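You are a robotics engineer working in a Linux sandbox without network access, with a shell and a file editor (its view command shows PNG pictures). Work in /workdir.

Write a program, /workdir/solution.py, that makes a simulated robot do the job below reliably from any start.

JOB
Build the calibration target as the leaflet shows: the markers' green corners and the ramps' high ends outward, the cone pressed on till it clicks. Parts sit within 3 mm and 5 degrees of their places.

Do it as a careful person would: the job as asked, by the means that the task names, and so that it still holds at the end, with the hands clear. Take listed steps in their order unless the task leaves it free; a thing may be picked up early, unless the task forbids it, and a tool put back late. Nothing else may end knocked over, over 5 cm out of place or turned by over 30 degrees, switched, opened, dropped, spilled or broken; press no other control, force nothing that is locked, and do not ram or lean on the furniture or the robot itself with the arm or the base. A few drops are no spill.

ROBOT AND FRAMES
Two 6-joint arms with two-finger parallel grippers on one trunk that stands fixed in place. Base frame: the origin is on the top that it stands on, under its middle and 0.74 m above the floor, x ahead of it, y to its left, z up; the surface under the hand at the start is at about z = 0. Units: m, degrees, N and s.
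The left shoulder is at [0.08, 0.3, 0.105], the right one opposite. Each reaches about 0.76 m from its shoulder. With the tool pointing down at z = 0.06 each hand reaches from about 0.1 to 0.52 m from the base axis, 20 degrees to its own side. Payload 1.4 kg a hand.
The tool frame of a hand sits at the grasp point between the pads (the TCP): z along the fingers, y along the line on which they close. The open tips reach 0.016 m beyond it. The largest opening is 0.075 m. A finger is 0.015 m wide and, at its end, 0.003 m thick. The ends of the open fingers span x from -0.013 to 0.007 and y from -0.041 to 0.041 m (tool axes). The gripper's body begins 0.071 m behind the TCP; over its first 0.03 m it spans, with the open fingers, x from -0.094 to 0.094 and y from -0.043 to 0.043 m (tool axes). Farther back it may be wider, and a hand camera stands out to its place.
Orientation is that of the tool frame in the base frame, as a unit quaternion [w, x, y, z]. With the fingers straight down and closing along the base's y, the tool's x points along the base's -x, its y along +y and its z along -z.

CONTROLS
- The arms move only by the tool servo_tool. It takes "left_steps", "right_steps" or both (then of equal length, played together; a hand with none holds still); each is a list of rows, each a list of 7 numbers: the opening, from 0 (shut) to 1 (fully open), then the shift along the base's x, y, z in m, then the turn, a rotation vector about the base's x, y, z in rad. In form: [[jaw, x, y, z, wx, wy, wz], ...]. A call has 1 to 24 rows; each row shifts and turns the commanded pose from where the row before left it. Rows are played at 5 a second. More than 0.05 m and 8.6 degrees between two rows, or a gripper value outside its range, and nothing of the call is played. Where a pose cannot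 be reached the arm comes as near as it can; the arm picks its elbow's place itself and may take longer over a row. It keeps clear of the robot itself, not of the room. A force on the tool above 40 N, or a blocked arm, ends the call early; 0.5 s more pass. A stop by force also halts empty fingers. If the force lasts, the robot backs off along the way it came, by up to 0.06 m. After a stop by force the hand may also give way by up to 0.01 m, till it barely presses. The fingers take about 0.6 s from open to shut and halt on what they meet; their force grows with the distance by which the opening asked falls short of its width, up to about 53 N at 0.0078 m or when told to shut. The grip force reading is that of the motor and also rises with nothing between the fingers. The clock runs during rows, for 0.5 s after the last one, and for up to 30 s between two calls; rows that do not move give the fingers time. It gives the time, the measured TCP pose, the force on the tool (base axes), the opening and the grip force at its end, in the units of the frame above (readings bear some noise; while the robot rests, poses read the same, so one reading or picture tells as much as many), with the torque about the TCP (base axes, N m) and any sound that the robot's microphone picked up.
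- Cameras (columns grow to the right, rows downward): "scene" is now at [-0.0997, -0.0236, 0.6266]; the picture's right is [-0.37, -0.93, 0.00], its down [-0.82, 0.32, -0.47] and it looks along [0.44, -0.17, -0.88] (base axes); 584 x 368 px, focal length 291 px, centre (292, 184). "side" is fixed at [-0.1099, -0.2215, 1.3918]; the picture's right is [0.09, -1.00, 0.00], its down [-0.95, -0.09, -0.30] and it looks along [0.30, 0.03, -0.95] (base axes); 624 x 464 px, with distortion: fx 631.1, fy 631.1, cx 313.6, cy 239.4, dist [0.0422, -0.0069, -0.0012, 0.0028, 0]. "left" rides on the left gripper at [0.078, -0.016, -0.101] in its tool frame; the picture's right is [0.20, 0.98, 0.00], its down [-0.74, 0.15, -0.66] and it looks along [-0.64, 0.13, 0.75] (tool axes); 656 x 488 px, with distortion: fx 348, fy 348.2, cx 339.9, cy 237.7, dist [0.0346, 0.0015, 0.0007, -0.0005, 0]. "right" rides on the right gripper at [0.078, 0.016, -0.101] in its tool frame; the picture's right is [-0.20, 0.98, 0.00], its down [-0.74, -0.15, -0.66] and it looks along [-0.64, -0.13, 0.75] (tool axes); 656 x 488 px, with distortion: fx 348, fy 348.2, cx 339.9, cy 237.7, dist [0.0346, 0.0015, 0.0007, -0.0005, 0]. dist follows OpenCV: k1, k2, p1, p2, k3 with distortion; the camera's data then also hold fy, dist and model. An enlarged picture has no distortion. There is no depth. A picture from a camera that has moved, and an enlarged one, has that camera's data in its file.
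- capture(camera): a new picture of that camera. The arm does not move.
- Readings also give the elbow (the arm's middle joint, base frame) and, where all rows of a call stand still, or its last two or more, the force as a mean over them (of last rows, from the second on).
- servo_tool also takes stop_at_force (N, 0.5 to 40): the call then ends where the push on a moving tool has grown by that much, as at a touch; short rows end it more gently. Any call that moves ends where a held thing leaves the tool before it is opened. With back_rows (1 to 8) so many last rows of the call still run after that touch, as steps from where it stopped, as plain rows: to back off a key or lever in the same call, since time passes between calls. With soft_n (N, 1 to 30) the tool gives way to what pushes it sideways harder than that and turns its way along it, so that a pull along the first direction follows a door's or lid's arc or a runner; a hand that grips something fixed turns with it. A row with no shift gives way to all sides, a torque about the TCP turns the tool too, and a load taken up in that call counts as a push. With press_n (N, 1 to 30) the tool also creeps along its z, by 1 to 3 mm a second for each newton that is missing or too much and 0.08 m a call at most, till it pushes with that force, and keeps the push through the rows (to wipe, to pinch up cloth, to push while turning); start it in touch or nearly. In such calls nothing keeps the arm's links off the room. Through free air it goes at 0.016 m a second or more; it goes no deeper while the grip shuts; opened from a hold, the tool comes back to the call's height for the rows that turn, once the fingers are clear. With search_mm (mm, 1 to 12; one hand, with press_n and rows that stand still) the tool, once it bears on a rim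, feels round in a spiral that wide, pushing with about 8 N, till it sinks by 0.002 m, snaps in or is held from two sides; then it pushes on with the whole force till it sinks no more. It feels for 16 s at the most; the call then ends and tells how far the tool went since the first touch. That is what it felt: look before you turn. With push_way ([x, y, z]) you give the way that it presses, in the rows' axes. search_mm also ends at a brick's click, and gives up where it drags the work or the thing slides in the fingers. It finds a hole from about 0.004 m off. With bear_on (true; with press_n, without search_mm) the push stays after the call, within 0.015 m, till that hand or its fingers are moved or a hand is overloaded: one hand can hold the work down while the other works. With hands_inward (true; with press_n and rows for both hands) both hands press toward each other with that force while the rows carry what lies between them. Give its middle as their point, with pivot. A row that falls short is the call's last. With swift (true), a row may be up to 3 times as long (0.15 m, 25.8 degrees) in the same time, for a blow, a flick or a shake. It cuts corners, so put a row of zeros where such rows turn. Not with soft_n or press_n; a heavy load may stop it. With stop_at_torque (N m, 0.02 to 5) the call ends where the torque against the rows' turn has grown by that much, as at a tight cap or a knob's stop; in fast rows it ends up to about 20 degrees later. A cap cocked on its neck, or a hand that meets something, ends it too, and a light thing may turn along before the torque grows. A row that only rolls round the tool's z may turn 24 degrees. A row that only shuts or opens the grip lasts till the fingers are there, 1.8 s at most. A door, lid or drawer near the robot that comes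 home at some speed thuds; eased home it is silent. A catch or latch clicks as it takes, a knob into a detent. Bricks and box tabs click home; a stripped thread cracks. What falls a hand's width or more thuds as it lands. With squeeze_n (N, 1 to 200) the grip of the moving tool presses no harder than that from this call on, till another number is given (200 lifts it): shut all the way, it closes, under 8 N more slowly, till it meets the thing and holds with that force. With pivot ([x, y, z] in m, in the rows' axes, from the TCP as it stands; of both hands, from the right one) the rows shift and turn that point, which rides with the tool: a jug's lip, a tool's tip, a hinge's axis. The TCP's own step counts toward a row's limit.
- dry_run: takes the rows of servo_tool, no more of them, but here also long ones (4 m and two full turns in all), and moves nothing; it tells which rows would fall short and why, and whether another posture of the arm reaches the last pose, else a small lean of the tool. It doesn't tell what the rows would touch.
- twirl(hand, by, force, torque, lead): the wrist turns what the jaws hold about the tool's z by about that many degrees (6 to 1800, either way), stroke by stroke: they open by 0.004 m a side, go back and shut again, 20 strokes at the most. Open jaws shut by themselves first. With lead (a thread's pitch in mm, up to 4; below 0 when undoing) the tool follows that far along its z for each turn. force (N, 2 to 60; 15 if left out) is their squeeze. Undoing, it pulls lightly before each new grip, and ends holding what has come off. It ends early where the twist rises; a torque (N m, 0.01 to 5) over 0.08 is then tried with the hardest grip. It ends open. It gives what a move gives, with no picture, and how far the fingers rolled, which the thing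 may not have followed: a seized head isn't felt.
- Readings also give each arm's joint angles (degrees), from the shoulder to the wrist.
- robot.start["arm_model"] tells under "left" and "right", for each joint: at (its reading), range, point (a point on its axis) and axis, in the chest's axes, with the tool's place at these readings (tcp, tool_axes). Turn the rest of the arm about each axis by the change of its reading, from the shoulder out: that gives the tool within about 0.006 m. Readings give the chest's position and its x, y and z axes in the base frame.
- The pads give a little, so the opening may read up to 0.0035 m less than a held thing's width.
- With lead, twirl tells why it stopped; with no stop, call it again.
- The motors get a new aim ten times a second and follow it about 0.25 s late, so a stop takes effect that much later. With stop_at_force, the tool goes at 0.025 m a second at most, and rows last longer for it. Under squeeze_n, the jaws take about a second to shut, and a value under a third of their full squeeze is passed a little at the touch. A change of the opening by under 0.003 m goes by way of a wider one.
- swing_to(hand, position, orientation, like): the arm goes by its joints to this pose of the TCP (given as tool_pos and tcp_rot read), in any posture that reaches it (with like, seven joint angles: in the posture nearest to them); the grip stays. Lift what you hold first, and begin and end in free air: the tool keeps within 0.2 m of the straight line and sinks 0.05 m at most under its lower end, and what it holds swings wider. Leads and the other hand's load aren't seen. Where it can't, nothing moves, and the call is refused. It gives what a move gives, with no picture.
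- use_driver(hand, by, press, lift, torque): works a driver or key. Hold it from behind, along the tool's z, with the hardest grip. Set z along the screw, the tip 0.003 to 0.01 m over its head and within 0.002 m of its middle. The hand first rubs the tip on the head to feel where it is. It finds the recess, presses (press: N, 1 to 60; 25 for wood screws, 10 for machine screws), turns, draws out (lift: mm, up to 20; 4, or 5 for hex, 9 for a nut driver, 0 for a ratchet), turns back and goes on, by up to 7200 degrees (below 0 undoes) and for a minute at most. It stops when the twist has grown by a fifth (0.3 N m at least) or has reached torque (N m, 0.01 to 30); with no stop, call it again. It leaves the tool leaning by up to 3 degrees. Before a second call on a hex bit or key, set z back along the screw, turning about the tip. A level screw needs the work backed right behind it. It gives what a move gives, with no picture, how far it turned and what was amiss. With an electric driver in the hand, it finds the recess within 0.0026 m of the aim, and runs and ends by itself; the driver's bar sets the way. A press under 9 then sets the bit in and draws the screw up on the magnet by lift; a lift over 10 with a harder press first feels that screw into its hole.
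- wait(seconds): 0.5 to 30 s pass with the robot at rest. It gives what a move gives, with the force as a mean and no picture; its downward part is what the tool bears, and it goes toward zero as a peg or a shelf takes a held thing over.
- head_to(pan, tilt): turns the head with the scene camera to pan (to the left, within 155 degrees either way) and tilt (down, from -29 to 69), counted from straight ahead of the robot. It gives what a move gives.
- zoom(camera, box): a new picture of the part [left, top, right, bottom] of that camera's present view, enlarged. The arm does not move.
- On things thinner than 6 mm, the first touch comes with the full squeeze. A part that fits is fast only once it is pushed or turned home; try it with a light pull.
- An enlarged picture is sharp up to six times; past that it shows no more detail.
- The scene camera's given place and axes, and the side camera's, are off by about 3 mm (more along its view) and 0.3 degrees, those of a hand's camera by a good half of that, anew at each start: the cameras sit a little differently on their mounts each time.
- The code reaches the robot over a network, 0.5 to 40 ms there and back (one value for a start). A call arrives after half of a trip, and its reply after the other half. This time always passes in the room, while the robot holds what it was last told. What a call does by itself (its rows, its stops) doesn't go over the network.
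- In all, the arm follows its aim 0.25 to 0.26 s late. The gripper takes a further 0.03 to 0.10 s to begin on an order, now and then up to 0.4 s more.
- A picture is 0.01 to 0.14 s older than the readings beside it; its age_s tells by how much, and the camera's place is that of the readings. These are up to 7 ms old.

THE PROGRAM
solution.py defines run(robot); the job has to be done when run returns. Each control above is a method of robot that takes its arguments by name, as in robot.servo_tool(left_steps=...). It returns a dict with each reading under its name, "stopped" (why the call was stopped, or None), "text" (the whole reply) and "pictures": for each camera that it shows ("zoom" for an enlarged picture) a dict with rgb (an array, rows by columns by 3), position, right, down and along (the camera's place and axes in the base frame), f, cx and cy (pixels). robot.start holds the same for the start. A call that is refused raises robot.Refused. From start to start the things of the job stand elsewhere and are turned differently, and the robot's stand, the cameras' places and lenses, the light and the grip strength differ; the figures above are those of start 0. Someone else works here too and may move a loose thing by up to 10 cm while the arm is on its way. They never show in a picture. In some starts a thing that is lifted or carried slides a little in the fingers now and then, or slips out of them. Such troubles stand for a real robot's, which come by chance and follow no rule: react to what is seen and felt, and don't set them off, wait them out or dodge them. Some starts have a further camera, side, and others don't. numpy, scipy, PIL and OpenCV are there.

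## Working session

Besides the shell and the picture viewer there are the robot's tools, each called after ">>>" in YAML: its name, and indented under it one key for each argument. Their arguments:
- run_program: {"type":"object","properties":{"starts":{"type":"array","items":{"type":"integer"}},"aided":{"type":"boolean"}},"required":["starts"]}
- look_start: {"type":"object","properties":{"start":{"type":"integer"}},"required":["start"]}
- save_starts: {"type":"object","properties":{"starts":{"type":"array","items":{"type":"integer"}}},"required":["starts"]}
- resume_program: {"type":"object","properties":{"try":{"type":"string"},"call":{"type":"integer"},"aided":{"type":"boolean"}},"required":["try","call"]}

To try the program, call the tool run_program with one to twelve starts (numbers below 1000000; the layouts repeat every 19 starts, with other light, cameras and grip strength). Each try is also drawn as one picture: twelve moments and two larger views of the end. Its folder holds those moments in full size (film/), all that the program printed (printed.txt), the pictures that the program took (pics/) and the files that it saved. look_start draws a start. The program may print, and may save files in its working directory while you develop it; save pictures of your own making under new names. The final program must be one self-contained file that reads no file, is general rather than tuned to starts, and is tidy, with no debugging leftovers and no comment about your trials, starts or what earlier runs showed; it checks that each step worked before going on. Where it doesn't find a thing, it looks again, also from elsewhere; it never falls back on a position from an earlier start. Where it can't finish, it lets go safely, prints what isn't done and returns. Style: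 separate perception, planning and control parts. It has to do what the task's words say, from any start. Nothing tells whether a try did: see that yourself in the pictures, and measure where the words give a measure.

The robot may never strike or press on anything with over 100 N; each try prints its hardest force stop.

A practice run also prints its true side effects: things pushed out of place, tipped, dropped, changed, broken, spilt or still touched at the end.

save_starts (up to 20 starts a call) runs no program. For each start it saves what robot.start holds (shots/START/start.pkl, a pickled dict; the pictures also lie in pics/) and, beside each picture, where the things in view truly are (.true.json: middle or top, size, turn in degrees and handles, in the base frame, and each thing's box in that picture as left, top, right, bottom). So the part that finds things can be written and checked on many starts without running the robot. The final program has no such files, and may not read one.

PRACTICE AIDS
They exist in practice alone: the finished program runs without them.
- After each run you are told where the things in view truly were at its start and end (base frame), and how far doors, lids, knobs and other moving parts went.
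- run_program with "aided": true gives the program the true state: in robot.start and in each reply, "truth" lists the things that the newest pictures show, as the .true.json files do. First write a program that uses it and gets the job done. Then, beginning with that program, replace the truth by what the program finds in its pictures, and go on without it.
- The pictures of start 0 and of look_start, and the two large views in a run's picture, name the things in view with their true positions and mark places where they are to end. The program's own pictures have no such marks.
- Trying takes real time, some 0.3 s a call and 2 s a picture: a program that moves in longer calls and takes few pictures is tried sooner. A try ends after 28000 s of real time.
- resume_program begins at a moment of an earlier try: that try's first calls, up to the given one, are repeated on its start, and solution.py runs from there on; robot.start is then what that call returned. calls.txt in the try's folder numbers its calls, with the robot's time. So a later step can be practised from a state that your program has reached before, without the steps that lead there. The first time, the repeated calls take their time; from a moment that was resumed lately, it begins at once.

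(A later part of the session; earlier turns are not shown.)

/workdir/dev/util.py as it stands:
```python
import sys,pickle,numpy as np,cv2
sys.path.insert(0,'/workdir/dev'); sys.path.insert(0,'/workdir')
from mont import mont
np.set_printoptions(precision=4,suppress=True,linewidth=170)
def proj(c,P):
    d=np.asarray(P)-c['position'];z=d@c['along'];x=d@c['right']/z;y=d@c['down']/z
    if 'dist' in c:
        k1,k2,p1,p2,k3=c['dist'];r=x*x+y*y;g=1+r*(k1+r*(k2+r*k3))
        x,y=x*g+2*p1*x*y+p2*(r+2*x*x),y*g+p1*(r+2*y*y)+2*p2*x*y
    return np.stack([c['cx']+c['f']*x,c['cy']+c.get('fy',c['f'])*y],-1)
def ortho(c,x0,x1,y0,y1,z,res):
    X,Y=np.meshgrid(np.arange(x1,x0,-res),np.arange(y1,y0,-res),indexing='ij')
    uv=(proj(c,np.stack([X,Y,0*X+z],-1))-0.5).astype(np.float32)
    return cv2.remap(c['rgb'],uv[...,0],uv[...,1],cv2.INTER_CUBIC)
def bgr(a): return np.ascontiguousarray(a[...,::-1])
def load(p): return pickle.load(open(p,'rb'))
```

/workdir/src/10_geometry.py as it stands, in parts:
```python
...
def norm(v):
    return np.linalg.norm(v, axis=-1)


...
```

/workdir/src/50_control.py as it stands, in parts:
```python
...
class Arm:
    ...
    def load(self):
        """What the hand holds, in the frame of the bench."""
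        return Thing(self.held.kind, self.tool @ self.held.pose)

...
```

```bash
cd /workdir && grep -n -E 'pop' runs/009_start*/log.txt; awk '$1>=183 && $1<=228' runs/009_start1/log.txt | grep -v '    move' | cut -c1-190
```

```text
runs/009_start1/log.txt:368:205 293s REPLY {'heard': 'pop'}
runs/009_start3/log.txt:352:197 266s REPLY {'heard': 'pop'}
runs/009_start3/log.txt:369:208 274s REPLY {'heard': 'pop'}
183 262s   see base plate 1 step [-0.60 -0.24 0.01 0.00 0.03 -0.05] sd0 0.70 sd [0.14 0.17 0.15 0.08 0.09 0.09] e0.71 c1.00 s0.40
183 262s align error [-1.10 -1.39 0.53 -0.11 -0.29 -0.00]
185 263s   see cone 1 step [0.01 -0.60 -0.02 -0.14 -0.18 0.08] sd0 1.40 sd [0.15 0.05 0.21 0.32 0.69 0.43] e0.67 c1.00 s0.89
186 263s   see base plate 1 step [0.04 0.01 0.14 0.01 -0.01 -0.01] sd0 0.6 sd [0.13 0.17 0.14 0.08 0.09 0.08] e0.70 c1.00 s0.40
186 263s align error [1.20 -1.67 -0.08 -0.36 0.08 -0.00]
188 265s   see cone 1 step [0.02 0.58 -0.10 0.11 0.11 -0.06] sd0 1.40 sd [0.17 0.05 0.22 0.32 0.70 0.43] e0.64 c1.00 s0.85
189 265s   see base plate 1 step [0.24 0.09 -0.19 0.01 0.02 0.04] sd0 0.5 sd [0.13 0.16 0.14 0.07 0.08 0.08] e0.71 c1.00 s0.39
189 265s align error [1.26 -0.96 -3.04 -0.07 -0.32 0.00]
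190 267s REPLY {'heard': 'snap'}
190 267s insert error [-0.51 0.46 -0.93 0.34 -0.13 0.00] [0. -3.20 2.30]
192 268s   see cone 1 step [-0.15 0.29 -0.45 -0.03 0.32 0.02] sd0 1.40 sd [0.16 0.04 0.21 0.32 0.73 0.43] e0.68 c1.00 s0.85
193 268s   see base plate 1 step [0.29 -0.23 0.34 -0.02 -0.05 0.00] sd0 1.00 sd [0.12 0.18 0.13 0.08 0.09 0.09] e0.69 c1.00 s0.40
193 268s set True [-0.76 -0.22 -1.72 0.07 -0.18 0.00]
196 271s   see base plate 1 step [-0.37 0.34 -0.49 0.08 0.08 0.04] sd0 1.30 sd [0.18 0.18 0.18 0.09 0.10 0.10] e0.76 c1.00 s0.41
196 271s   see cone 1 step [1.28 -1.61 -0.68 -1.31 -0.76 -0.01] sd0 2.60 sd [0.51 0.68 0.54 1.53 1.19 1.50] e0.63 c1.00 s1.00
196 271s released [2.53 1.51]
196 271s costs [[2.53]]
196 271s path height 0.1338 detour 0
198 279s PLAN cone at row 0, column 0 right cost 2.53 from [0.2894 -0.2048 0.0653] tilt 5 q [31.95 -7.25 120.08 64.82 86.19 -85.34] real 760
198 279s path height 0.1383 detour 0
201 288s   see base plate 1 step [0.64 0.12 -0.26 0.29 -0.17 0.16] sd0 2.80 sd [0.12 0.15 0.20 0.12 0.17 0.08] e0.83 c1.00 s0.53
201 288s   see cone 1 step [-1.58 4.04 -2.62 0.24 0.83 -0.01] sd0 5.20 sd [0.29 0.77 1.30 1.18 0.84 3.00] e0.76 c1.00 s1.00
203 290s   see base plate 1 step [0.21 -0.29 -0.25 0.05 0.12 -0.25] sd0 1.20 sd [0.10 0.14 0.14 0.09 0.13 0.07] e0.80 c1.00 s0.51
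203 290s   see cone 1 step [0.10 -0.48 1.93 0.10 0.02 0.00] sd0 2.60 sd [0.23 0.54 0.70 1.05 0.67 1.50] e0.80 c1.00 s1.00
204 292s grasp error [-0.92 0.36 0.17 0.26 -0.23 -0.33]
205 293s REPLY {'heard': 'pop'}
205 293s closed 0.0206 57.90 [-0.97 0.30 -1.70 -0.12 0.25 -0.40]
207 295s   see cone 1 step [2.68 -0.18 -3.82 1.63 -1.49 -0.09] sd0 2.90 sd [0.19 0.07 0.27 0.17 0.32 1.00] e0.73 c1.00 s0.85
207 295s LANDING 2.62 [0.2879 -0.2028 0.066] [0. 0. 1.00]
207 295s path height 0.119 detour 0
209 297s   see cone 1 step [-0.59 0.45 -0.54 -0.06 -0.61 0.02] sd0 2.90 sd [0.16 0.06 0.25 0.17 0.30 1.00] e0.80 c1.00 s0.84
210 297s   see base plate 1 step [0.04 0.56 -0.10 0.02 -0.04 0.11] sd0 1.70 sd [0.11 0.18 0.18 0.11 0.15 0.08] e0.82 c1.00 s0.49
212 298s   see cone 1 step [1.49 -0.32 -0.39 -0.08 0.15 -0.01] sd0 1.40 sd [0.16 0.06 0.24 0.16 0.30 0.50] e0.76 c1.00 s0.85
213 298s   see base plate 1 step [-0.13 0.09 -0.05 0.02 -0.02 0.04] sd0 0.80 sd [0.10 0.15 0.15 0.09 0.13 0.07] e0.82 c1.00 s0.49
213 298s align error [-0.13 1.10 -5.29 0.23 -0.02 0.00]
215 299s   see cone 1 step [-1.88 0.60 0.03 -0.03 -0.30 0.06] sd0 1.40 sd [0.16 0.06 0.26 0.17 0.31 0.50] e0.76 c1.00 s0.83
216 299s   see base plate 1 step [-0.03 0.11 0.20 0.00 -0.01 0.01] sd0 0.5 sd [0.09 0.14 0.14 0.08 0.11 0.06] e0.81 c1.00 s0.48
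216 299s align error [2.21 -3.47 -3.77 -0.26 -0.18 -0.00]
218 301s   see cone 1 step [1.86 -0.39 0.01 -0.06 0.08 -0.00] sd0 1.40 sd [0.16 0.06 0.25 0.16 0.30 0.50] e0.74 c1.00 s0.85
219 301s   see base plate 1 step [0.57 -0.82 -0.04 -0.06 -0.06 -0.13] sd0 0.5 sd [0.09 0.16 0.14 0.08 0.11 0.06] e0.76 c1.00 s0.49
219 301s align error [-0.02 0.84 -3.16 0.26 -0.07 0.00]
220 303s REPLY {'heard': 'snap'}
220 303s insert error [-0.88 0.96 -1.76 0.03 -0.08 0.00] [1.20 1.80 8.00]
221 304s push [-0.60 1.06 -1.64 -0.06 0.00 -0.00] [2.00 1.00 11.90]
222 304s push [-0.65 1.02 -1.30 -0.27 0.34 -0.00] [0.4 1.70 12.80]
224 305s   see cone 1 step [-0.56 0.07 0.08 -0.27 -0.18 0.02] sd0 1.40 sd [0.16 0.06 0.25 0.17 0.30 0.50] e0.73 c1.00 s0.85
225 305s   see base plate 1 step [-0.34 0.28 0.14 0.04 0.04 -0.00] sd0 0.90 sd [0.09 0.15 0.13 0.08 0.11 0.06] e0.81 c1.00 s0.48
225 305s set True [0.51 0.25 -2.03 -0.37 0.11 -0.00]
228 309s   see base plate 1 step [-0.69 -0.29 0.50 0.02 0.03 0.08] sd0 1.10 sd [0.10 0.16 0.17 0.10 0.13 0.07] e0.82 c1.00 s0.50
228 309s   see cone 1 step [0.29 1.07 -1.08 0.14 0.31 0.00] sd0 2.60 sd [0.14 0.61 0.96 1.06 0.72 1.50] e0.71 c1.00 s1.00
228 309s released [1.53 0.3343]
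228 309s costs [[1.30 0.82] [1.30 0.83]]
228 309s PLAN red ball post at row 1, column -1 right cost 0.82 from [0.2844 0.0243 0.018] tilt 10 q [56.92 25.49 79.23 62.33 89.09 -0.21] real 825
228 309s path height 0.1381 detour 0
```

```bash
cd /workdir && awk '$1>=178 && $1<=216' runs/009_start3/log.txt | cut -c1-170; grep -E '^ *(181|182|197|206|207|208|209|210|211)\b' runs/009_start3/calls.txt | cut -c1-400
```

```text
178 239s     move 2.60 err [1.71 -0.94 0.32 0.00 -0.29 0.21] dq [-0.02 0.29 -0.48 0.07 0.32 -0.03] ++-++0
179 239s   see cone 1 step [-0.57 -0.01 0.11 -0.01 -0.01 0.01] sd0 1.40 sd [0.17 0.05 0.20 0.35 0.52 0.41] e0.78 c0.78 s0.80
180 239s   see base plate 1 step [-0.22 -0.30 0.14 -0.00 0.01 -0.01] sd0 0.6 sd [0.15 0.16 0.13 0.07 0.07 0.09] e0.76 c1.00 s0.41
180 239s align error [-1.80 0.13 -3.73 0.00 0.32 0.00]
181 242s REPLY {'heard': 'snap'}
181 242s     move 15.80 err [0.50 -1.52 0.72 -0.34 -0.13 -0.02] dq [0.01 0.05 -0.08 -0.35 -0.02 -0.00] +++--+
181 242s insert error [-0.48 1.56 -0.69 0.36 0.12 0.00] [1.40 -0.80 5.60]
183 243s   see cone 1 step [0.64 -0.01 -0.19 -0.06 0.70 0.05] sd0 1.40 sd [0.18 0.05 0.20 0.36 0.53 0.40] e0.78 c0.78 s0.82
184 243s   see base plate 1 step [-0.10 -0.10 -0.05 -0.01 -0.03 -0.01] sd0 0.90 sd [0.13 0.18 0.13 0.07 0.09 0.09] e0.73 c1.00 s0.40
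184 243s set True [0.48 -0.78 -0.77 -0.43 -0.25 -0.00]
186 246s     move 25.00 err [0.06 -0.14 -2.48 0.29 0.13 -0.00] dq [0.00 0.36 -0.16 0.12 -0.00 0.00] 0--+00
187 246s   see base plate 1 step [-0.08 -0.24 0.68 -0.07 0.01 0.05] sd0 1.10 sd [0.18 0.18 0.16 0.08 0.09 0.10] e0.79 c1.00 s0.38
187 246s   see cone 1 step [1.02 -1.97 -0.24 -0.18 0.06 -0.00] sd0 2.60 sd [0.46 0.62 0.35 1.84 1.37 1.50] e0.70 c1.00 s1.00
187 246s released [2.22 0.1912]
187 246s costs [[3.57]]
187 246s path height 0.1347 detour 0
189 254s     move 610.80 err [2.08 -1.43 0.87 0.08 0.17 0.08] dq [0.58 0.40 -0.58 0.29 0.31 0.59] --++--
189 254s PLAN cone at row 0, column 0 right cost 3.57 from [0.2857 -0.2058 0.0658] tilt 0 q [23.82 4.49 109.66 65.59 88.75 -4.33] real 735
189 254s path height 0.1383 detour 0
191 261s     move 532.20 err [0.18 1.26 -0.47 0.15 -0.02 0.20] dq [0.17 0.07 0.01 -0.17 -0.13 -0.03] +++-+-
192 261s   see base plate 1 step [0.25 -0.61 0.44 -0.09 -0.11 0.12] sd0 2.40 sd [0.10 0.13 0.13 0.09 0.13 0.05] e0.90 c1.00 s0.51
192 261s   see cone 1 step [0.99 2.30 -2.59 -0.35 0.54 -0.00] sd0 5.20 sd [0.74 0.30 1.43 0.93 1.14 3.00] e0.73 c1.00 s1.00
193 263s     move 30.60 err [0.95 1.11 -0.29 0.05 0.10 0.19] dq [0.10 0.35 -0.31 0.02 -0.09 -0.09] +++-++
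194 263s   see base plate 1 step [-0.45 0.64 0.17 0.07 0.03 0.03] sd0 1.10 sd [0.09 0.11 0.11 0.07 0.11 0.05] e0.93 c1.00 s0.44
194 263s   see cone 1 step [-0.12 0.03 1.11 0.29 0.26 -0.00] sd0 2.60 sd [0.50 0.20 0.77 0.67 0.94 1.50] e0.82 c1.00 s1.00
195 264s     move 5.10 err [1.50 0.56 0.52 0.14 -0.23 -0.37] dq [-0.10 0.07 -0.25 -0.10 -0.04 0.27] --+--0
195 264s grasp error [-1.49 -0.57 -0.54 -0.14 0.24 0.37]
196 265s     move 1.70 err [0.44 0.47 0.75 0.20 0.01 -0.25] dq [-0.10 0.03 -0.22 0.11 -0.19 0.15] +-++0-
196 265s grasp error [-0.43 -0.47 -0.75 -0.20 -0.01 0.25]
197 266s REPLY {'heard': 'pop'}
197 266s closed 0.0206 58.20 [-0.90 -0.87 -1.75 -0.26 0.17 -0.08]
198 268s     move 25.00 err [1.68 0.64 -0.46 0.05 -0.21 0.00] dq [0.00 0.19 -0.15 -0.27 0.04 -0.00] 0--+00
199 268s   see cone 1 step [1.90 -0.10 -2.89 -0.64 -0.32 0.00] sd0 2.90 sd [0.19 0.06 0.30 0.18 0.30 1.00] e0.69 c1.00 s0.85
199 268s LANDING 6.34 [0.2847 -0.2038 0.066] [0. 0. 1.00]
199 268s path height 0.1179 detour 0
200 269s     move 2.90 err [1.51 1.28 0.06 0.10 -0.38 0.11] dq [0.16 0.05 -0.14 -0.30 0.07 0.06] +-+-++
201 269s   see cone 1 step [-0.17 -0.03 0.01 -0.00 -0.09 -0.00] sd0 2.90 sd [0.18 0.07 0.30 0.18 0.29 1.00] e0.69 c1.00 s0.85
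202 269s   see base plate 1 step [-0.11 -0.26 0.11 -0.01 -0.02 -0.01] sd0 1.30 sd [0.10 0.13 0.12 0.08 0.11 0.05] e0.92 c1.00 s0.45
203 270s     move 10.10 err [-0.22 0.31 0.18 -0.00 -0.25 -0.02] dq [0.13 -0.23 0.16 -0.16 0.11 0.16] --+-00
204 270s   see cone 1 step [0.19 0.06 -0.30 0.06 -0.01 0.01] sd0 1.40 sd [0.18 0.07 0.29 0.17 0.29 0.50] e0.70 c1.00 s0.85
205 270s   see base plate 1 step [0.10 0.13 0.10 0.00 -0.03 0.03] sd0 0.80 sd [0.09 0.11 0.11 0.07 0.10 0.05] e0.90 c1.00 s0.46
205 270s align error [-0.06 -0.42 -5.37 0.08 0.22 0.00]
206 273s     move 17.40 err [0.40 -0.40 0.15 -0.03 0.05 -0.33] dq [-0.15 0.09 -0.12 0.09 0.01 0.18] -++--0
206 273s insert error [-0.36 0.39 -0.19 0.03 -0.04 -0.00] [-1.00 -0.1 2.80]
207 273s REPLY {'heard': 'snap'}
207 273s press [-0.44 0.16 0.22 -0.08 -0.07 -0.00] [1.10 1.30 8.30]
208 274s REPLY {'heard': 'pop'}
209 274s   see cone 1 step [0.20 0.05 -0.59 0.14 -0.42 0.01] sd0 1.40 sd [0.18 0.07 0.31 0.17 0.30 0.50] e0.70 c1.00 s0.85
210 274s   see base plate 1 step [-0.45 -0.21 0.09 -0.09 0.03 0.09] sd0 0.90 sd [0.09 0.11 0.10 0.06 0.09 0.05] e0.92 c1.00 s0.43
210 274s set True [-0.81 -0.02 -0.89 -0.16 0.20 0.00]
212 278s     move 25.00 err [2.64 1.23 1.24 0.09 -0.19 0.00] dq [0.00 0.40 -0.76 0.14 -0.00 -0.00] 0--+00
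213 278s   see base plate 1 step [-0.37 -0.23 0.40 -0.04 0.01 0.07] sd0 1.10 sd [0.10 0.12 0.12 0.08 0.10 0.05] e0.92 c1.00 s0.46
213 278s   see cone 1 step [0.67 0.25 -1.15 0.11 -0.50 0.00] sd0 2.60 sd [0.52 0.21 0.99 0.86 0.91 1.50] e0.68 c1.00 s1.00
213 278s released [1.42 0.5118]
213 278s costs [[0.96 1.36] [0.97 1.36]]
213 278s PLAN red ball post at row 1, column -1 right cost 0.96 from [0.282 0.0231 0.018] tilt 10 q [55.85 26.85 77.54 64.73 88.10 -2.55] real 785
213 278s path height 0.138 detour 0
214 282s     move 222.40 err [0.60 0.37 3.46 0.47 0.25 -0.12] dq [-0.25 0.01 -0.81 0.55 -0.49 -0.04] +-+--+
215 282s   see base plate 3 step [-0.21 0.97 0.68 0.46 0.14 -0.17] sd0 2.70 sd [0.52 0.13 0.75 0.15 0.19 0.10] e0.88 c1.00 s0.20
215 282s   see red ball post 1 step [0.61 -0.17 -0.05 0.05 0.06 0.03] sd0 4.30 sd [0.16 0.18 0.27 0.12 0.14 3.00] e0.68 c1.00 s1.00
216 284s     move 30.20 err [1.72 -1.77 -2.25 -0.53 0.36 -0.51] dq [-0.36 0.54 -0.27 0.38 0.02 0.14] --+-00
181 241.7 s servo_tool
182 242.6 s servo_tool
197 266.3 s servo_tool
206 272.7 s servo_tool
207 273.4 s servo_tool
208 274.3 s servo_tool
209 274.3 s zoom
210 274.5 s capture
211 275.8 s servo_tool
```

```bash
cd /workdir && cat dev/lib.py | head -60; cat > dev/an14.py <<'E'
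import pickle,sys,glob,numpy as np
from collections import defaultdict
R=defaultdict(list)
for d in sorted(glob.glob(f'runs/{sys.argv[1]}_start*')):
    L=pickle.load(open(d+'/log.pkl','rb'))
    first=None
    for l in open(d+'/log.txt'):
        if 'SETBACK' in l and 'marker' in l: first=int(l.split()[0]);break
    for v in L['views']:
        if first and v['n']>first: break
        name=v['things'][0][0]
        oth=[o[0] for o in v['others']]
        if 'palm' in oth or name.startswith('finger'): continue
        st,cov,e,c,s=v['match']
        R[name].append((e,c,s))
        if np.linalg.norm(st[:3])>2.6e-3 or np.linalg.norm(st[3:])>np.radians(3): print(d[-7:],v['n'],name,np.round(st[:3]*1e3,1),np.round(np.degrees(st[3:]),1),'e%.2f c%.2f s%.2f'%(e,c,s),'sd0 %.1f'%(1e3*np.sqrt(np.trace(v['cov'][:3,:3]))))
for k,v in R.items():
    v=np.array(v);print(k,len(v),'e',np.round(np.percentile(v[:,0],[0,5,50,95]),2),'c',np.round(np.percentile(v[:,1],[0,5,50]),2),'s',np.round(np.percentile(v[:,2],[0,5,50]),2))
E
python3 dev/an14.py 009
```

```text
import glob,sys
sys.path.insert(0,'/workdir/dev')
from util import *
for _f in sorted(glob.glob('/workdir/src/*.py')):
    exec(compile(open(_f).read(),_f,'exec'),globals())
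def draw(view,things,im=None,col=(0,255,0),others=None,k=1):
    if im is None:
        im=bgr(view.rgb).copy()
        if k!=1: im=cv2.resize(im,None,fx=k,fy=k,interpolation=cv2.INTER_CUBIC)
    for t in things:
        c=view.outline([t],others)[0]
        for p in (view.project(c[:,:3])+.5)*k-.5:
            x,y=int(round(p[0])),int(round(p[1]))
            if 0<=x<im.shape[1] and 0<=y<im.shape[0]: im[y,x]=col
    return im
exec(compile(open('/workdir/dev/devwrap.py').read(),'devwrap','exec'),globals())
_S['log']=sys.stdout
def note_view(*a): pass
_start0 288 red ball post [-0.4 -0.2  0.3] [-3.3  6.2  0. ] e0.86 c1.00 s0.96 sd0 1.4
_start0 306 red ball post [-0.4  0.1  0.4] [-3.7  6.5 -0.1] e0.87 c1.00 s0.96 sd0 1.4
_start0 404 corner marker [-0.1  7.9  7.6] [-42.5   1.    1.6] e0.34 c1.00 s0.87 sd0 11.6
_start0 410 corner marker [-2.8  6.9  0.5] [-0.  -0.4 -2.2] e0.32 c0.56 s0.83 sd0 11.6
_start1 174 cone [-2.4  1.3  0.9] [ 0.1 -1.   0.1] e0.69 c1.00 s0.87 sd0 2.9
_start1 207 cone [ 1.7 -2.4  3.6] [ 2.1 -0.7 -0. ] e0.73 c1.00 s0.85 sd0 2.9
_start1 437 corner marker [1.9 7.4 9.2] [-42.8   0.6  -0.1] e0.35 c1.00 s0.94 sd0 11.6
_start1 442 corner marker [-0.2 -0.7 -4.2] [-1.2  0.3  0.6] e0.12 c0.22 s0.93 sd0 4.3
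_start1 443 corner marker [-3.   7.2 -4.2] [-1.7  0.  -1.9] e0.28 c0.56 s0.84 sd0 11.6
start10 171 cone [-2.5  0.8  1.4] [-0.  -1.7  0. ] e0.68 c1.00 s0.83 sd0 2.9
start10 404 corner marker [ 1.3  4.1 11.1] [-42.9  -0.2  -1.6] e0.32 c1.00 s0.93 sd0 11.6
start10 410 corner marker [-3.9  2.6  0.1] [ 0.5  0.  -3. ] e0.12 c0.44 s0.83 sd0 11.6
start11 381 corner marker [ 0.7 11.1  4.8] [-42.2   1.8   2.6] e0.26 c1.00 s0.89 sd0 11.6
_start2 167 cone [-0.4 -2.   2.8] [ 1.2 -0.6 -0. ] e0.73 c1.00 s0.83 sd0 2.9
_start2 221 yellow ball post [-0.1 -2.1  1.8] [0.7 0.5 0. ] e0.74 c1.00 s0.91 sd0 2.9
_start2 402 corner marker [ 3.  10.1  6.3] [-42.2  -1.4  -4.2] e0.40 c1.00 s0.89 sd0 11.6
_start2 408 corner marker [-0.4 -0.   1.3] [-5.5 -0.8  1.4] e0.22 c0.22 s0.92 sd0 11.6
_start3 165 cone [-1.8  1.6  1.3] [-0.  -0.1 -0. ] e0.72 c1.00 s0.86 sd0 2.9
_start3 199 cone [-1.6 -1.   2.9] [ 0.7  0.  -0. ] e0.69 c1.00 s0.85 sd0 2.9
_start3 427 corner marker [-0.3  4.4 12.8] [-43.    2.1   3.9] e0.31 c1.00 s0.96 sd0 11.6
_start4 150 cone [-1.9  1.7  1.8] [-0.2 -2.   0.1] e0.77 c1.00 s0.84 sd0 2.9
_start4 239 red ball post [-0.4 -0.   0.4] [-2.   9.1 -0.1] e0.81 c1.00 s0.96 sd0 1.4
_start4 336 yellow ball post [-2.1  0.3  2.7] [ 0.3 -2.9 -0.1] e0.62 c1.00 s0.95 sd0 2.9
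_start4 406 corner marker [-0.4  7.5  8.8] [-42.9   1.5   1.9] e0.34 c0.89 s0.81 sd0 11.6
_start5 371 corner marker [0.  9.2 8.7] [-42.2   0.7  -0.4] e0.32 c1.00 s0.90 sd0 11.6
_start5 377 corner marker [-3.1  1.  -0. ] [-0.  -0.4 -0.5] e0.26 c0.44 s0.83 sd0 11.6
_start6 183 cone [-2.2  1.3  0.8] [ 0.3 -1.9  0.1] e0.78 c1.00 s0.77 sd0 2.9
_start6 425 corner marker [ 1.5 10.9  6.9] [-43.   -1.1  -3.1] e0.39 c0.89 s0.89 sd0 11.6
_start6 431 corner marker [-2.9  1.6 -4.1] [-18.1   3.3  -0. ] e0.17 c0.67 s0.81 sd0 11.6
_start7 354 corner marker [ 0.5  8.9 12.5] [-34.4  -3.8   3.1] e0.14 c1.00 s0.94 sd0 11.6
_start9 419 corner marker [1.2 9.5 7.2] [-42.2   1.2   1.5] e0.28 c1.00 s0.90 sd0 11.6
spindle 70 e [0.63 0.66 0.73 0.78] c [1. 1. 1.] s [0.61 0.62 0.66]
large step disc 61 e [0.66 0.68 0.82 0.87] c [1. 1. 1.] s [0.87 0.88 0.93]
medium step disc 67 e [0.57 0.59 0.7  0.79] c [1. 1. 1.] s [0.83 0.84 0.86]
small step disc 62 e [0.57 0.62 0.71 0.77] c [1. 1. 1.] s [0.8  0.8  0.82]
cone 87 e [0.64 0.67 0.73 0.8 ] c [0.78 0.78 1.  ] s [0.75 0.79 0.83]
red ball post 151 e [0.67 0.75 0.84 0.88] c [1. 1. 1.] s [0.95 0.96 0.96]
yellow ball post 139 e [0.62 0.66 0.75 0.81] c [0.91 0.97 1.  ] s [0.87 0.87 0.9 ]
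blue ball post 151 e [0.67 0.71 0.79 0.87] c [1. 1. 1.] s [0.94 0.94 0.95]
corner marker 123 e [0.02 0.12 0.59 0.73] c [0.22 0.22 1.  ] s [0.81 0.84 0.92]
```

```bash
cd /workdir && awk '$1>=279 && $1<=312' runs/009_start0/log.txt | grep -v 'base plate' | cut -c1-150; echo; grep -h 'seated?' runs/009_start{0,2,9}/log.txt | tail -51 | cut -d' ' -f4- | awk '{printf "%s | ", $0; if (NR%2==0) print ""}' | sed 's/ at row//g; s/, column//g'
```

```text
279 358s   TRUTH tall ball post mine-true [0.2 0.1 0.5] tilt 0 0.2 yaw -120.00 149.90 [0.342 -0.143 0.076]
279 358s align error [0.90 1.03 -3.16 0.17 -0.11 0.00]
280 360s     move 1.10 err [-1.53 0.86 -1.57 0.19 0.30 0.28] dq [0.10 -0.02 0.37 -0.17 -0.35 -0.09] 0+0--0
281 360s   see red ball post 1 step [0.26 0.02 0.23 -0.02 0.02 0.00] sd0 1.40 sd [0.27 0.09 0.35 0.16 0.22 0.48] e0.87 c1.00 s0.96
282 360s   TRUTH tall ball post mine-true [0.4 0.2 -0.3] tilt 0 0.4 yaw -120.00 150.20 [0.34 -0.141 0.075]
282 360s align error [2.81 -1.31 -1.28 -0.20 -0.34 -0.00]
283 362s     move 13.50 err [1.61 2.32 10.89 0.84 -0.91 0.08] dq [0.06 -0.77 -1.52 1.06 -0.31 0.07] -++-+-
283 362s insert error [-1.62 -2.29 -10.87 -0.84 0.91 -0.00] [1.90 2.70 10.00]
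283 362s   TRUTH tall ball post mine-true [2.20 1.90 -0.70] tilt 3 1.20 yaw -120.00 150.30 [0.343 -0.141 0.073]
284 363s push [-1.90 -2.27 -10.71 -1.11 1.41 -0.00] [2.10 1.50 13.40]
285 364s push [-2.88 -2.79 -10.30 -1.10 1.39 -0.00] [-4.10 -0.4 9.00]
286 364s push [-3.47 -3.09 -9.79 -1.10 1.39 -0.00] [-1.30 0.80 12.20]
288 366s   see red ball post 1 step [0.34 0.02 -0.45 -0.24 7.02 0.09] sd0 1.40 sd [0.27 0.09 0.34 0.21 0.24 0.46] e0.86 c1.00 s0.96
289 366s   TRUTH tall ball post mine-true [0.2 0.3 -0.2] tilt 5 4.80 yaw -120.00 150.10 [0.344 -0.14 0.073]
289 366s set False [1.61 -1.19 -11.52 1.75 -4.52 0.00]
290 367s     move 6.50 err [-1.73 -1.10 -3.21 -0.28 0.41 -0.02] dq [0.00 0.04 0.63 -0.17 0.05 0.00] 0--+00
291 368s     move 4.00 err [-1.01 1.18 0.84 0.20 -0.10 0.20] dq [0.20 -0.25 0.10 -0.04 -0.11 0.05] +-+-+0
292 368s   see red ball post 1 step [0.06 -0.02 -0.00 0.02 0.25 -0.01] sd0 1.40 sd [0.27 0.09 0.37 0.22 0.25 0.46] e0.87 c1.00 s0.96
293 368s   TRUTH tall ball post mine-true [0.1 0.1 0.2] tilt 0 0.2 yaw -119.00 150.50 [0.341 -0.141 0.079]
293 368s align error [2.05 -1.08 -5.87 -0.03 -0.17 0.00]
294 370s     move 2.80 err [-0.95 -0.85 -0.54 -0.27 0.19 0.05] dq [0.02 0.01 0.05 0.24 0.13 -0.08] -++-0-
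295 370s   see red ball post 1 step [-0.12 -0.53 -0.05 0.05 -0.14 0.01] sd0 1.40 sd [0.28 0.09 0.38 0.22 0.25 0.46] e0.84 c1.00 s0.96
296 370s   TRUTH tall ball post mine-true [0.5 -0.1 -0.70] tilt 0 0.2 yaw -119.00 150.50 [0.342 -0.144 0.078]
296 370s align error [0.53 2.22 -3.88 0.25 -0.01 0.00]
297 371s     move 2.20 err [-1.24 0.64 0.60 0.05 0.17 -0.22] dq [0.16 -0.07 -0.09 0.28 0.03 0.40] ++0--+
298 371s   see red ball post 1 step [-0.06 0.51 0.26 -0.14 0.09 0.03] sd0 1.40 sd [0.28 0.09 0.37 0.22 0.25 0.46] e0.86 c1.00 s0.96
299 371s   TRUTH tall ball post mine-true [-0. 0.3 -0.2] tilt 0 0.3 yaw -120.00 150.20 [0.341 -0.141 0.077]
299 371s align error [2.20 -1.45 -3.47 -0.19 -0.29 -0.00]
300 372s     move 2.20 err [-0.94 -0.15 -0.01 -0.06 0.23 -0.13] dq [0.04 0.01 -0.05 0.27 0.02 0.18] -++-+-
301 372s   see red ball post 1 step [0.40 -0.29 0.11 0.11 0.01 -0.03] sd0 1.40 sd [0.28 0.09 0.37 0.22 0.25 0.46] e0.85 c1.00 s0.96
302 372s   TRUTH tall ball post mine-true [-0.2 0.5 -1.00] tilt 0 0.2 yaw -120.00 150.00 [0.342 -0.144 0.077]
302 372s align error [1.34 1.60 -2.63 0.19 -0.16 0.00]
303 375s     move 14.80 err [5.14 2.24 9.85 0.58 -2.04 0.17] dq [0.16 -0.87 -0.93 -0.30 0.42 -0.19] +++-00
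303 375s insert error [-5.14 -2.23 -9.81 -0.58 2.03 -0.00] [3.90 0.80 9.20]
303 375s   TRUTH tall ball post mine-true [4.50 1.60 -1.60] tilt 5 2.10 yaw -120.00 150.20 [0.345 -0.141 0.073]
304 375s push [-6.92 -3.08 -1.27 -0.45 1.86 -0.00] [0.1 0.4 2.60]
306 376s   see red ball post 1 step [0.10 0.28 -0.50 -0.08 7.48 0.03] sd0 1.40 sd [0.29 0.09 0.36 0.27 0.31 0.44] e0.87 c1.00 s0.96
307 376s   TRUTH tall ball post mine-true [0.80 0.5 -0.] tilt 6 5.50 yaw -119.00 150.20 [0.346 -0.14 0.064]
307 376s set True [-0.96 -0.54 -2.75 3.14 -4.54 0.00]
309 380s     move 25.00 err [-0.39 -0.21 0.18 0.07 -0.12 0.00] dq [0.00 -0.22 0.21 -0.13 0.00 0.00] 0--+00
310 380s   see red ball post 1 step [0.29 0.37 -0.32 -0.16 0.14 0.00] sd0 2.70 sd [0.52 0.21 0.63 0.22 0.37 1.51] e0.72 c1.00 s0.92
310 380s released [0.3385 0.2222]
310 380s costs [[1.98]]
310 380s PLAN yellow ball post at row -1, column 0 right cost 1.98 from [0.2227 0.1467 0.018] tilt 20 q [71.06 40.70 65.02 63.53 105.64 52.32] real 97
310 380s path height 0.1459 detour 0
311 385s     move 311.30 err [-0.51 0.92 -2.99 -0.42 0.07 0.15] dq [0.12 0.68 -0.52 0.24 0.07 -0.04] +-+-++
312 385s   see post tray 1 step [0.92 1.83 2.82 0.10 0.09 -0.16] sd0 2.50 sd [0.29 0.19 0.28 0.17 0.16 0.15] e0.92 c1.00 s0.80
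312 385s   see yellow ball post 1 step [0.66 -0.22 0.04 0.02 0.01 0.01] sd0 4.30 sd [0.35 0.13 0.37 0.15 0.15 3.00] e0.57 c1.00 s1.00

blue ball post -1 1 0.83 1.00 [0.158 0.] | spindle 0 0 0. 0. [0. 0.] | 
large step disc 0 0 0.92 0.73 [0.4847 0.] | medium step disc 0 0 0.6525 0.74 [0.3152 0.] | 
small step disc 0 0 0.5027 0.6929 [0.5677 0.] | cone 0 0 0.6609 1.00 [0.4059 0.] | 
red ball post 1 -1 0.72 1.00 [0.1853 0.] | yellow ball post -1 -1 0.71 1.00 [0.2428 0.] | 
blue ball post 1 0 0.71 0.98 [0.0993 0.] | red ball post 1 1 0.71 1.00 [0.2399 0.] | 
yellow ball post -1 0 0.72 1.00 [0.2561 0.] | blue ball post -1 1 0.83 1.00 [0.1605 0.] | 
spindle 0 0 0. 0. [0. 0.] | large step disc 0 0 0.92 0.73 [0.4851 0.] | 
medium step disc 0 0 0.6643 0.74 [0.337 0.] | small step disc 0 0 0.5273 0.6929 [0.5636 0.] | 
cone 0 0 0.6684 1.00 [0.4397 0.] | red ball post 1 -1 0.73 1.00 [0.2072 0.] | 
yellow ball post -1 -1 0.71 1.00 [0.2363 0.] | blue ball post 1 0 0.71 0.98 [0.0945 0.] | 
red ball post 1 1 0.71 1.00 [0.2505 0.] | yellow ball post -1 0 0.73 1.00 [0.2496 0.] | 
blue ball post -1 1 0.84 1.00 [0.1442 0.] | spindle 0 0 0. 0. [0. 0.] | 
large step disc 0 0 0.92 0.73 [0.4772 0.] | medium step disc 0 0 0.6311 0.74 [0.3301 0.] | 
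small step disc 0 0 0.5165 0.6929 [0.5409 0.] | cone 0 0 0.6598 1.00 [0.3914 0.] | 
red ball post 1 -1 0.73 1.00 [0.1935 0.] | yellow ball post -1 -1 0.71 1.00 [0.2489 0.] | 
blue ball post 1 0 0.6986 0.98 [0.2268 0.] | red ball post 1 1 0.70 1.00 [0.2098 0.] | 
yellow ball post -1 0 0.72 1.00 [0.2457 0.] | blue ball post -1 1 0.84 1.00 [0.1621 0.] | 
spindle 0 0 0. 0. [0. 0.] | large step disc 0 0 0.93 0.73 [0.4944 0.] | 
medium step disc 0 0 0.6419 0.74 [0.3388 0.] | small step disc 0 0 0.5393 0.6929 [0.5129 0.] | 
cone 0 0 0.6573 1.00 [0.3588 0.] | red ball post 1 -1 0.73 1.00 [0.2042 0.] | 
yellow ball post -1 -1 0.70 1.00 [0.2383 0.] | blue ball post 1 0 0.6968 0.98 [0.2492 0.] | 
red ball post 1 1 0.6867 1.00 [0.2007 0.] | yellow ball post -1 0 0.73 1.00 [0.2624 0.] | 
blue ball post -1 1 0.83 1.00 [0.1729 0.] | corner marker 1 2 0.75 1.00 [0.2609 0.0933] | 
corner marker -1 2 0.75 1.00 [0.1143 0.0204] | ramp block 0 2 0.76 1.00 [0.076 1.68] | 
corner marker 1 -2 0.74 1.00 [0.0083 0.3265] | corner marker -1 -2 0.77 1.00 [0.0868 0.0067] | 
ramp block 0 -2 0.84 1.00 [0.4333 1.03] | 
```

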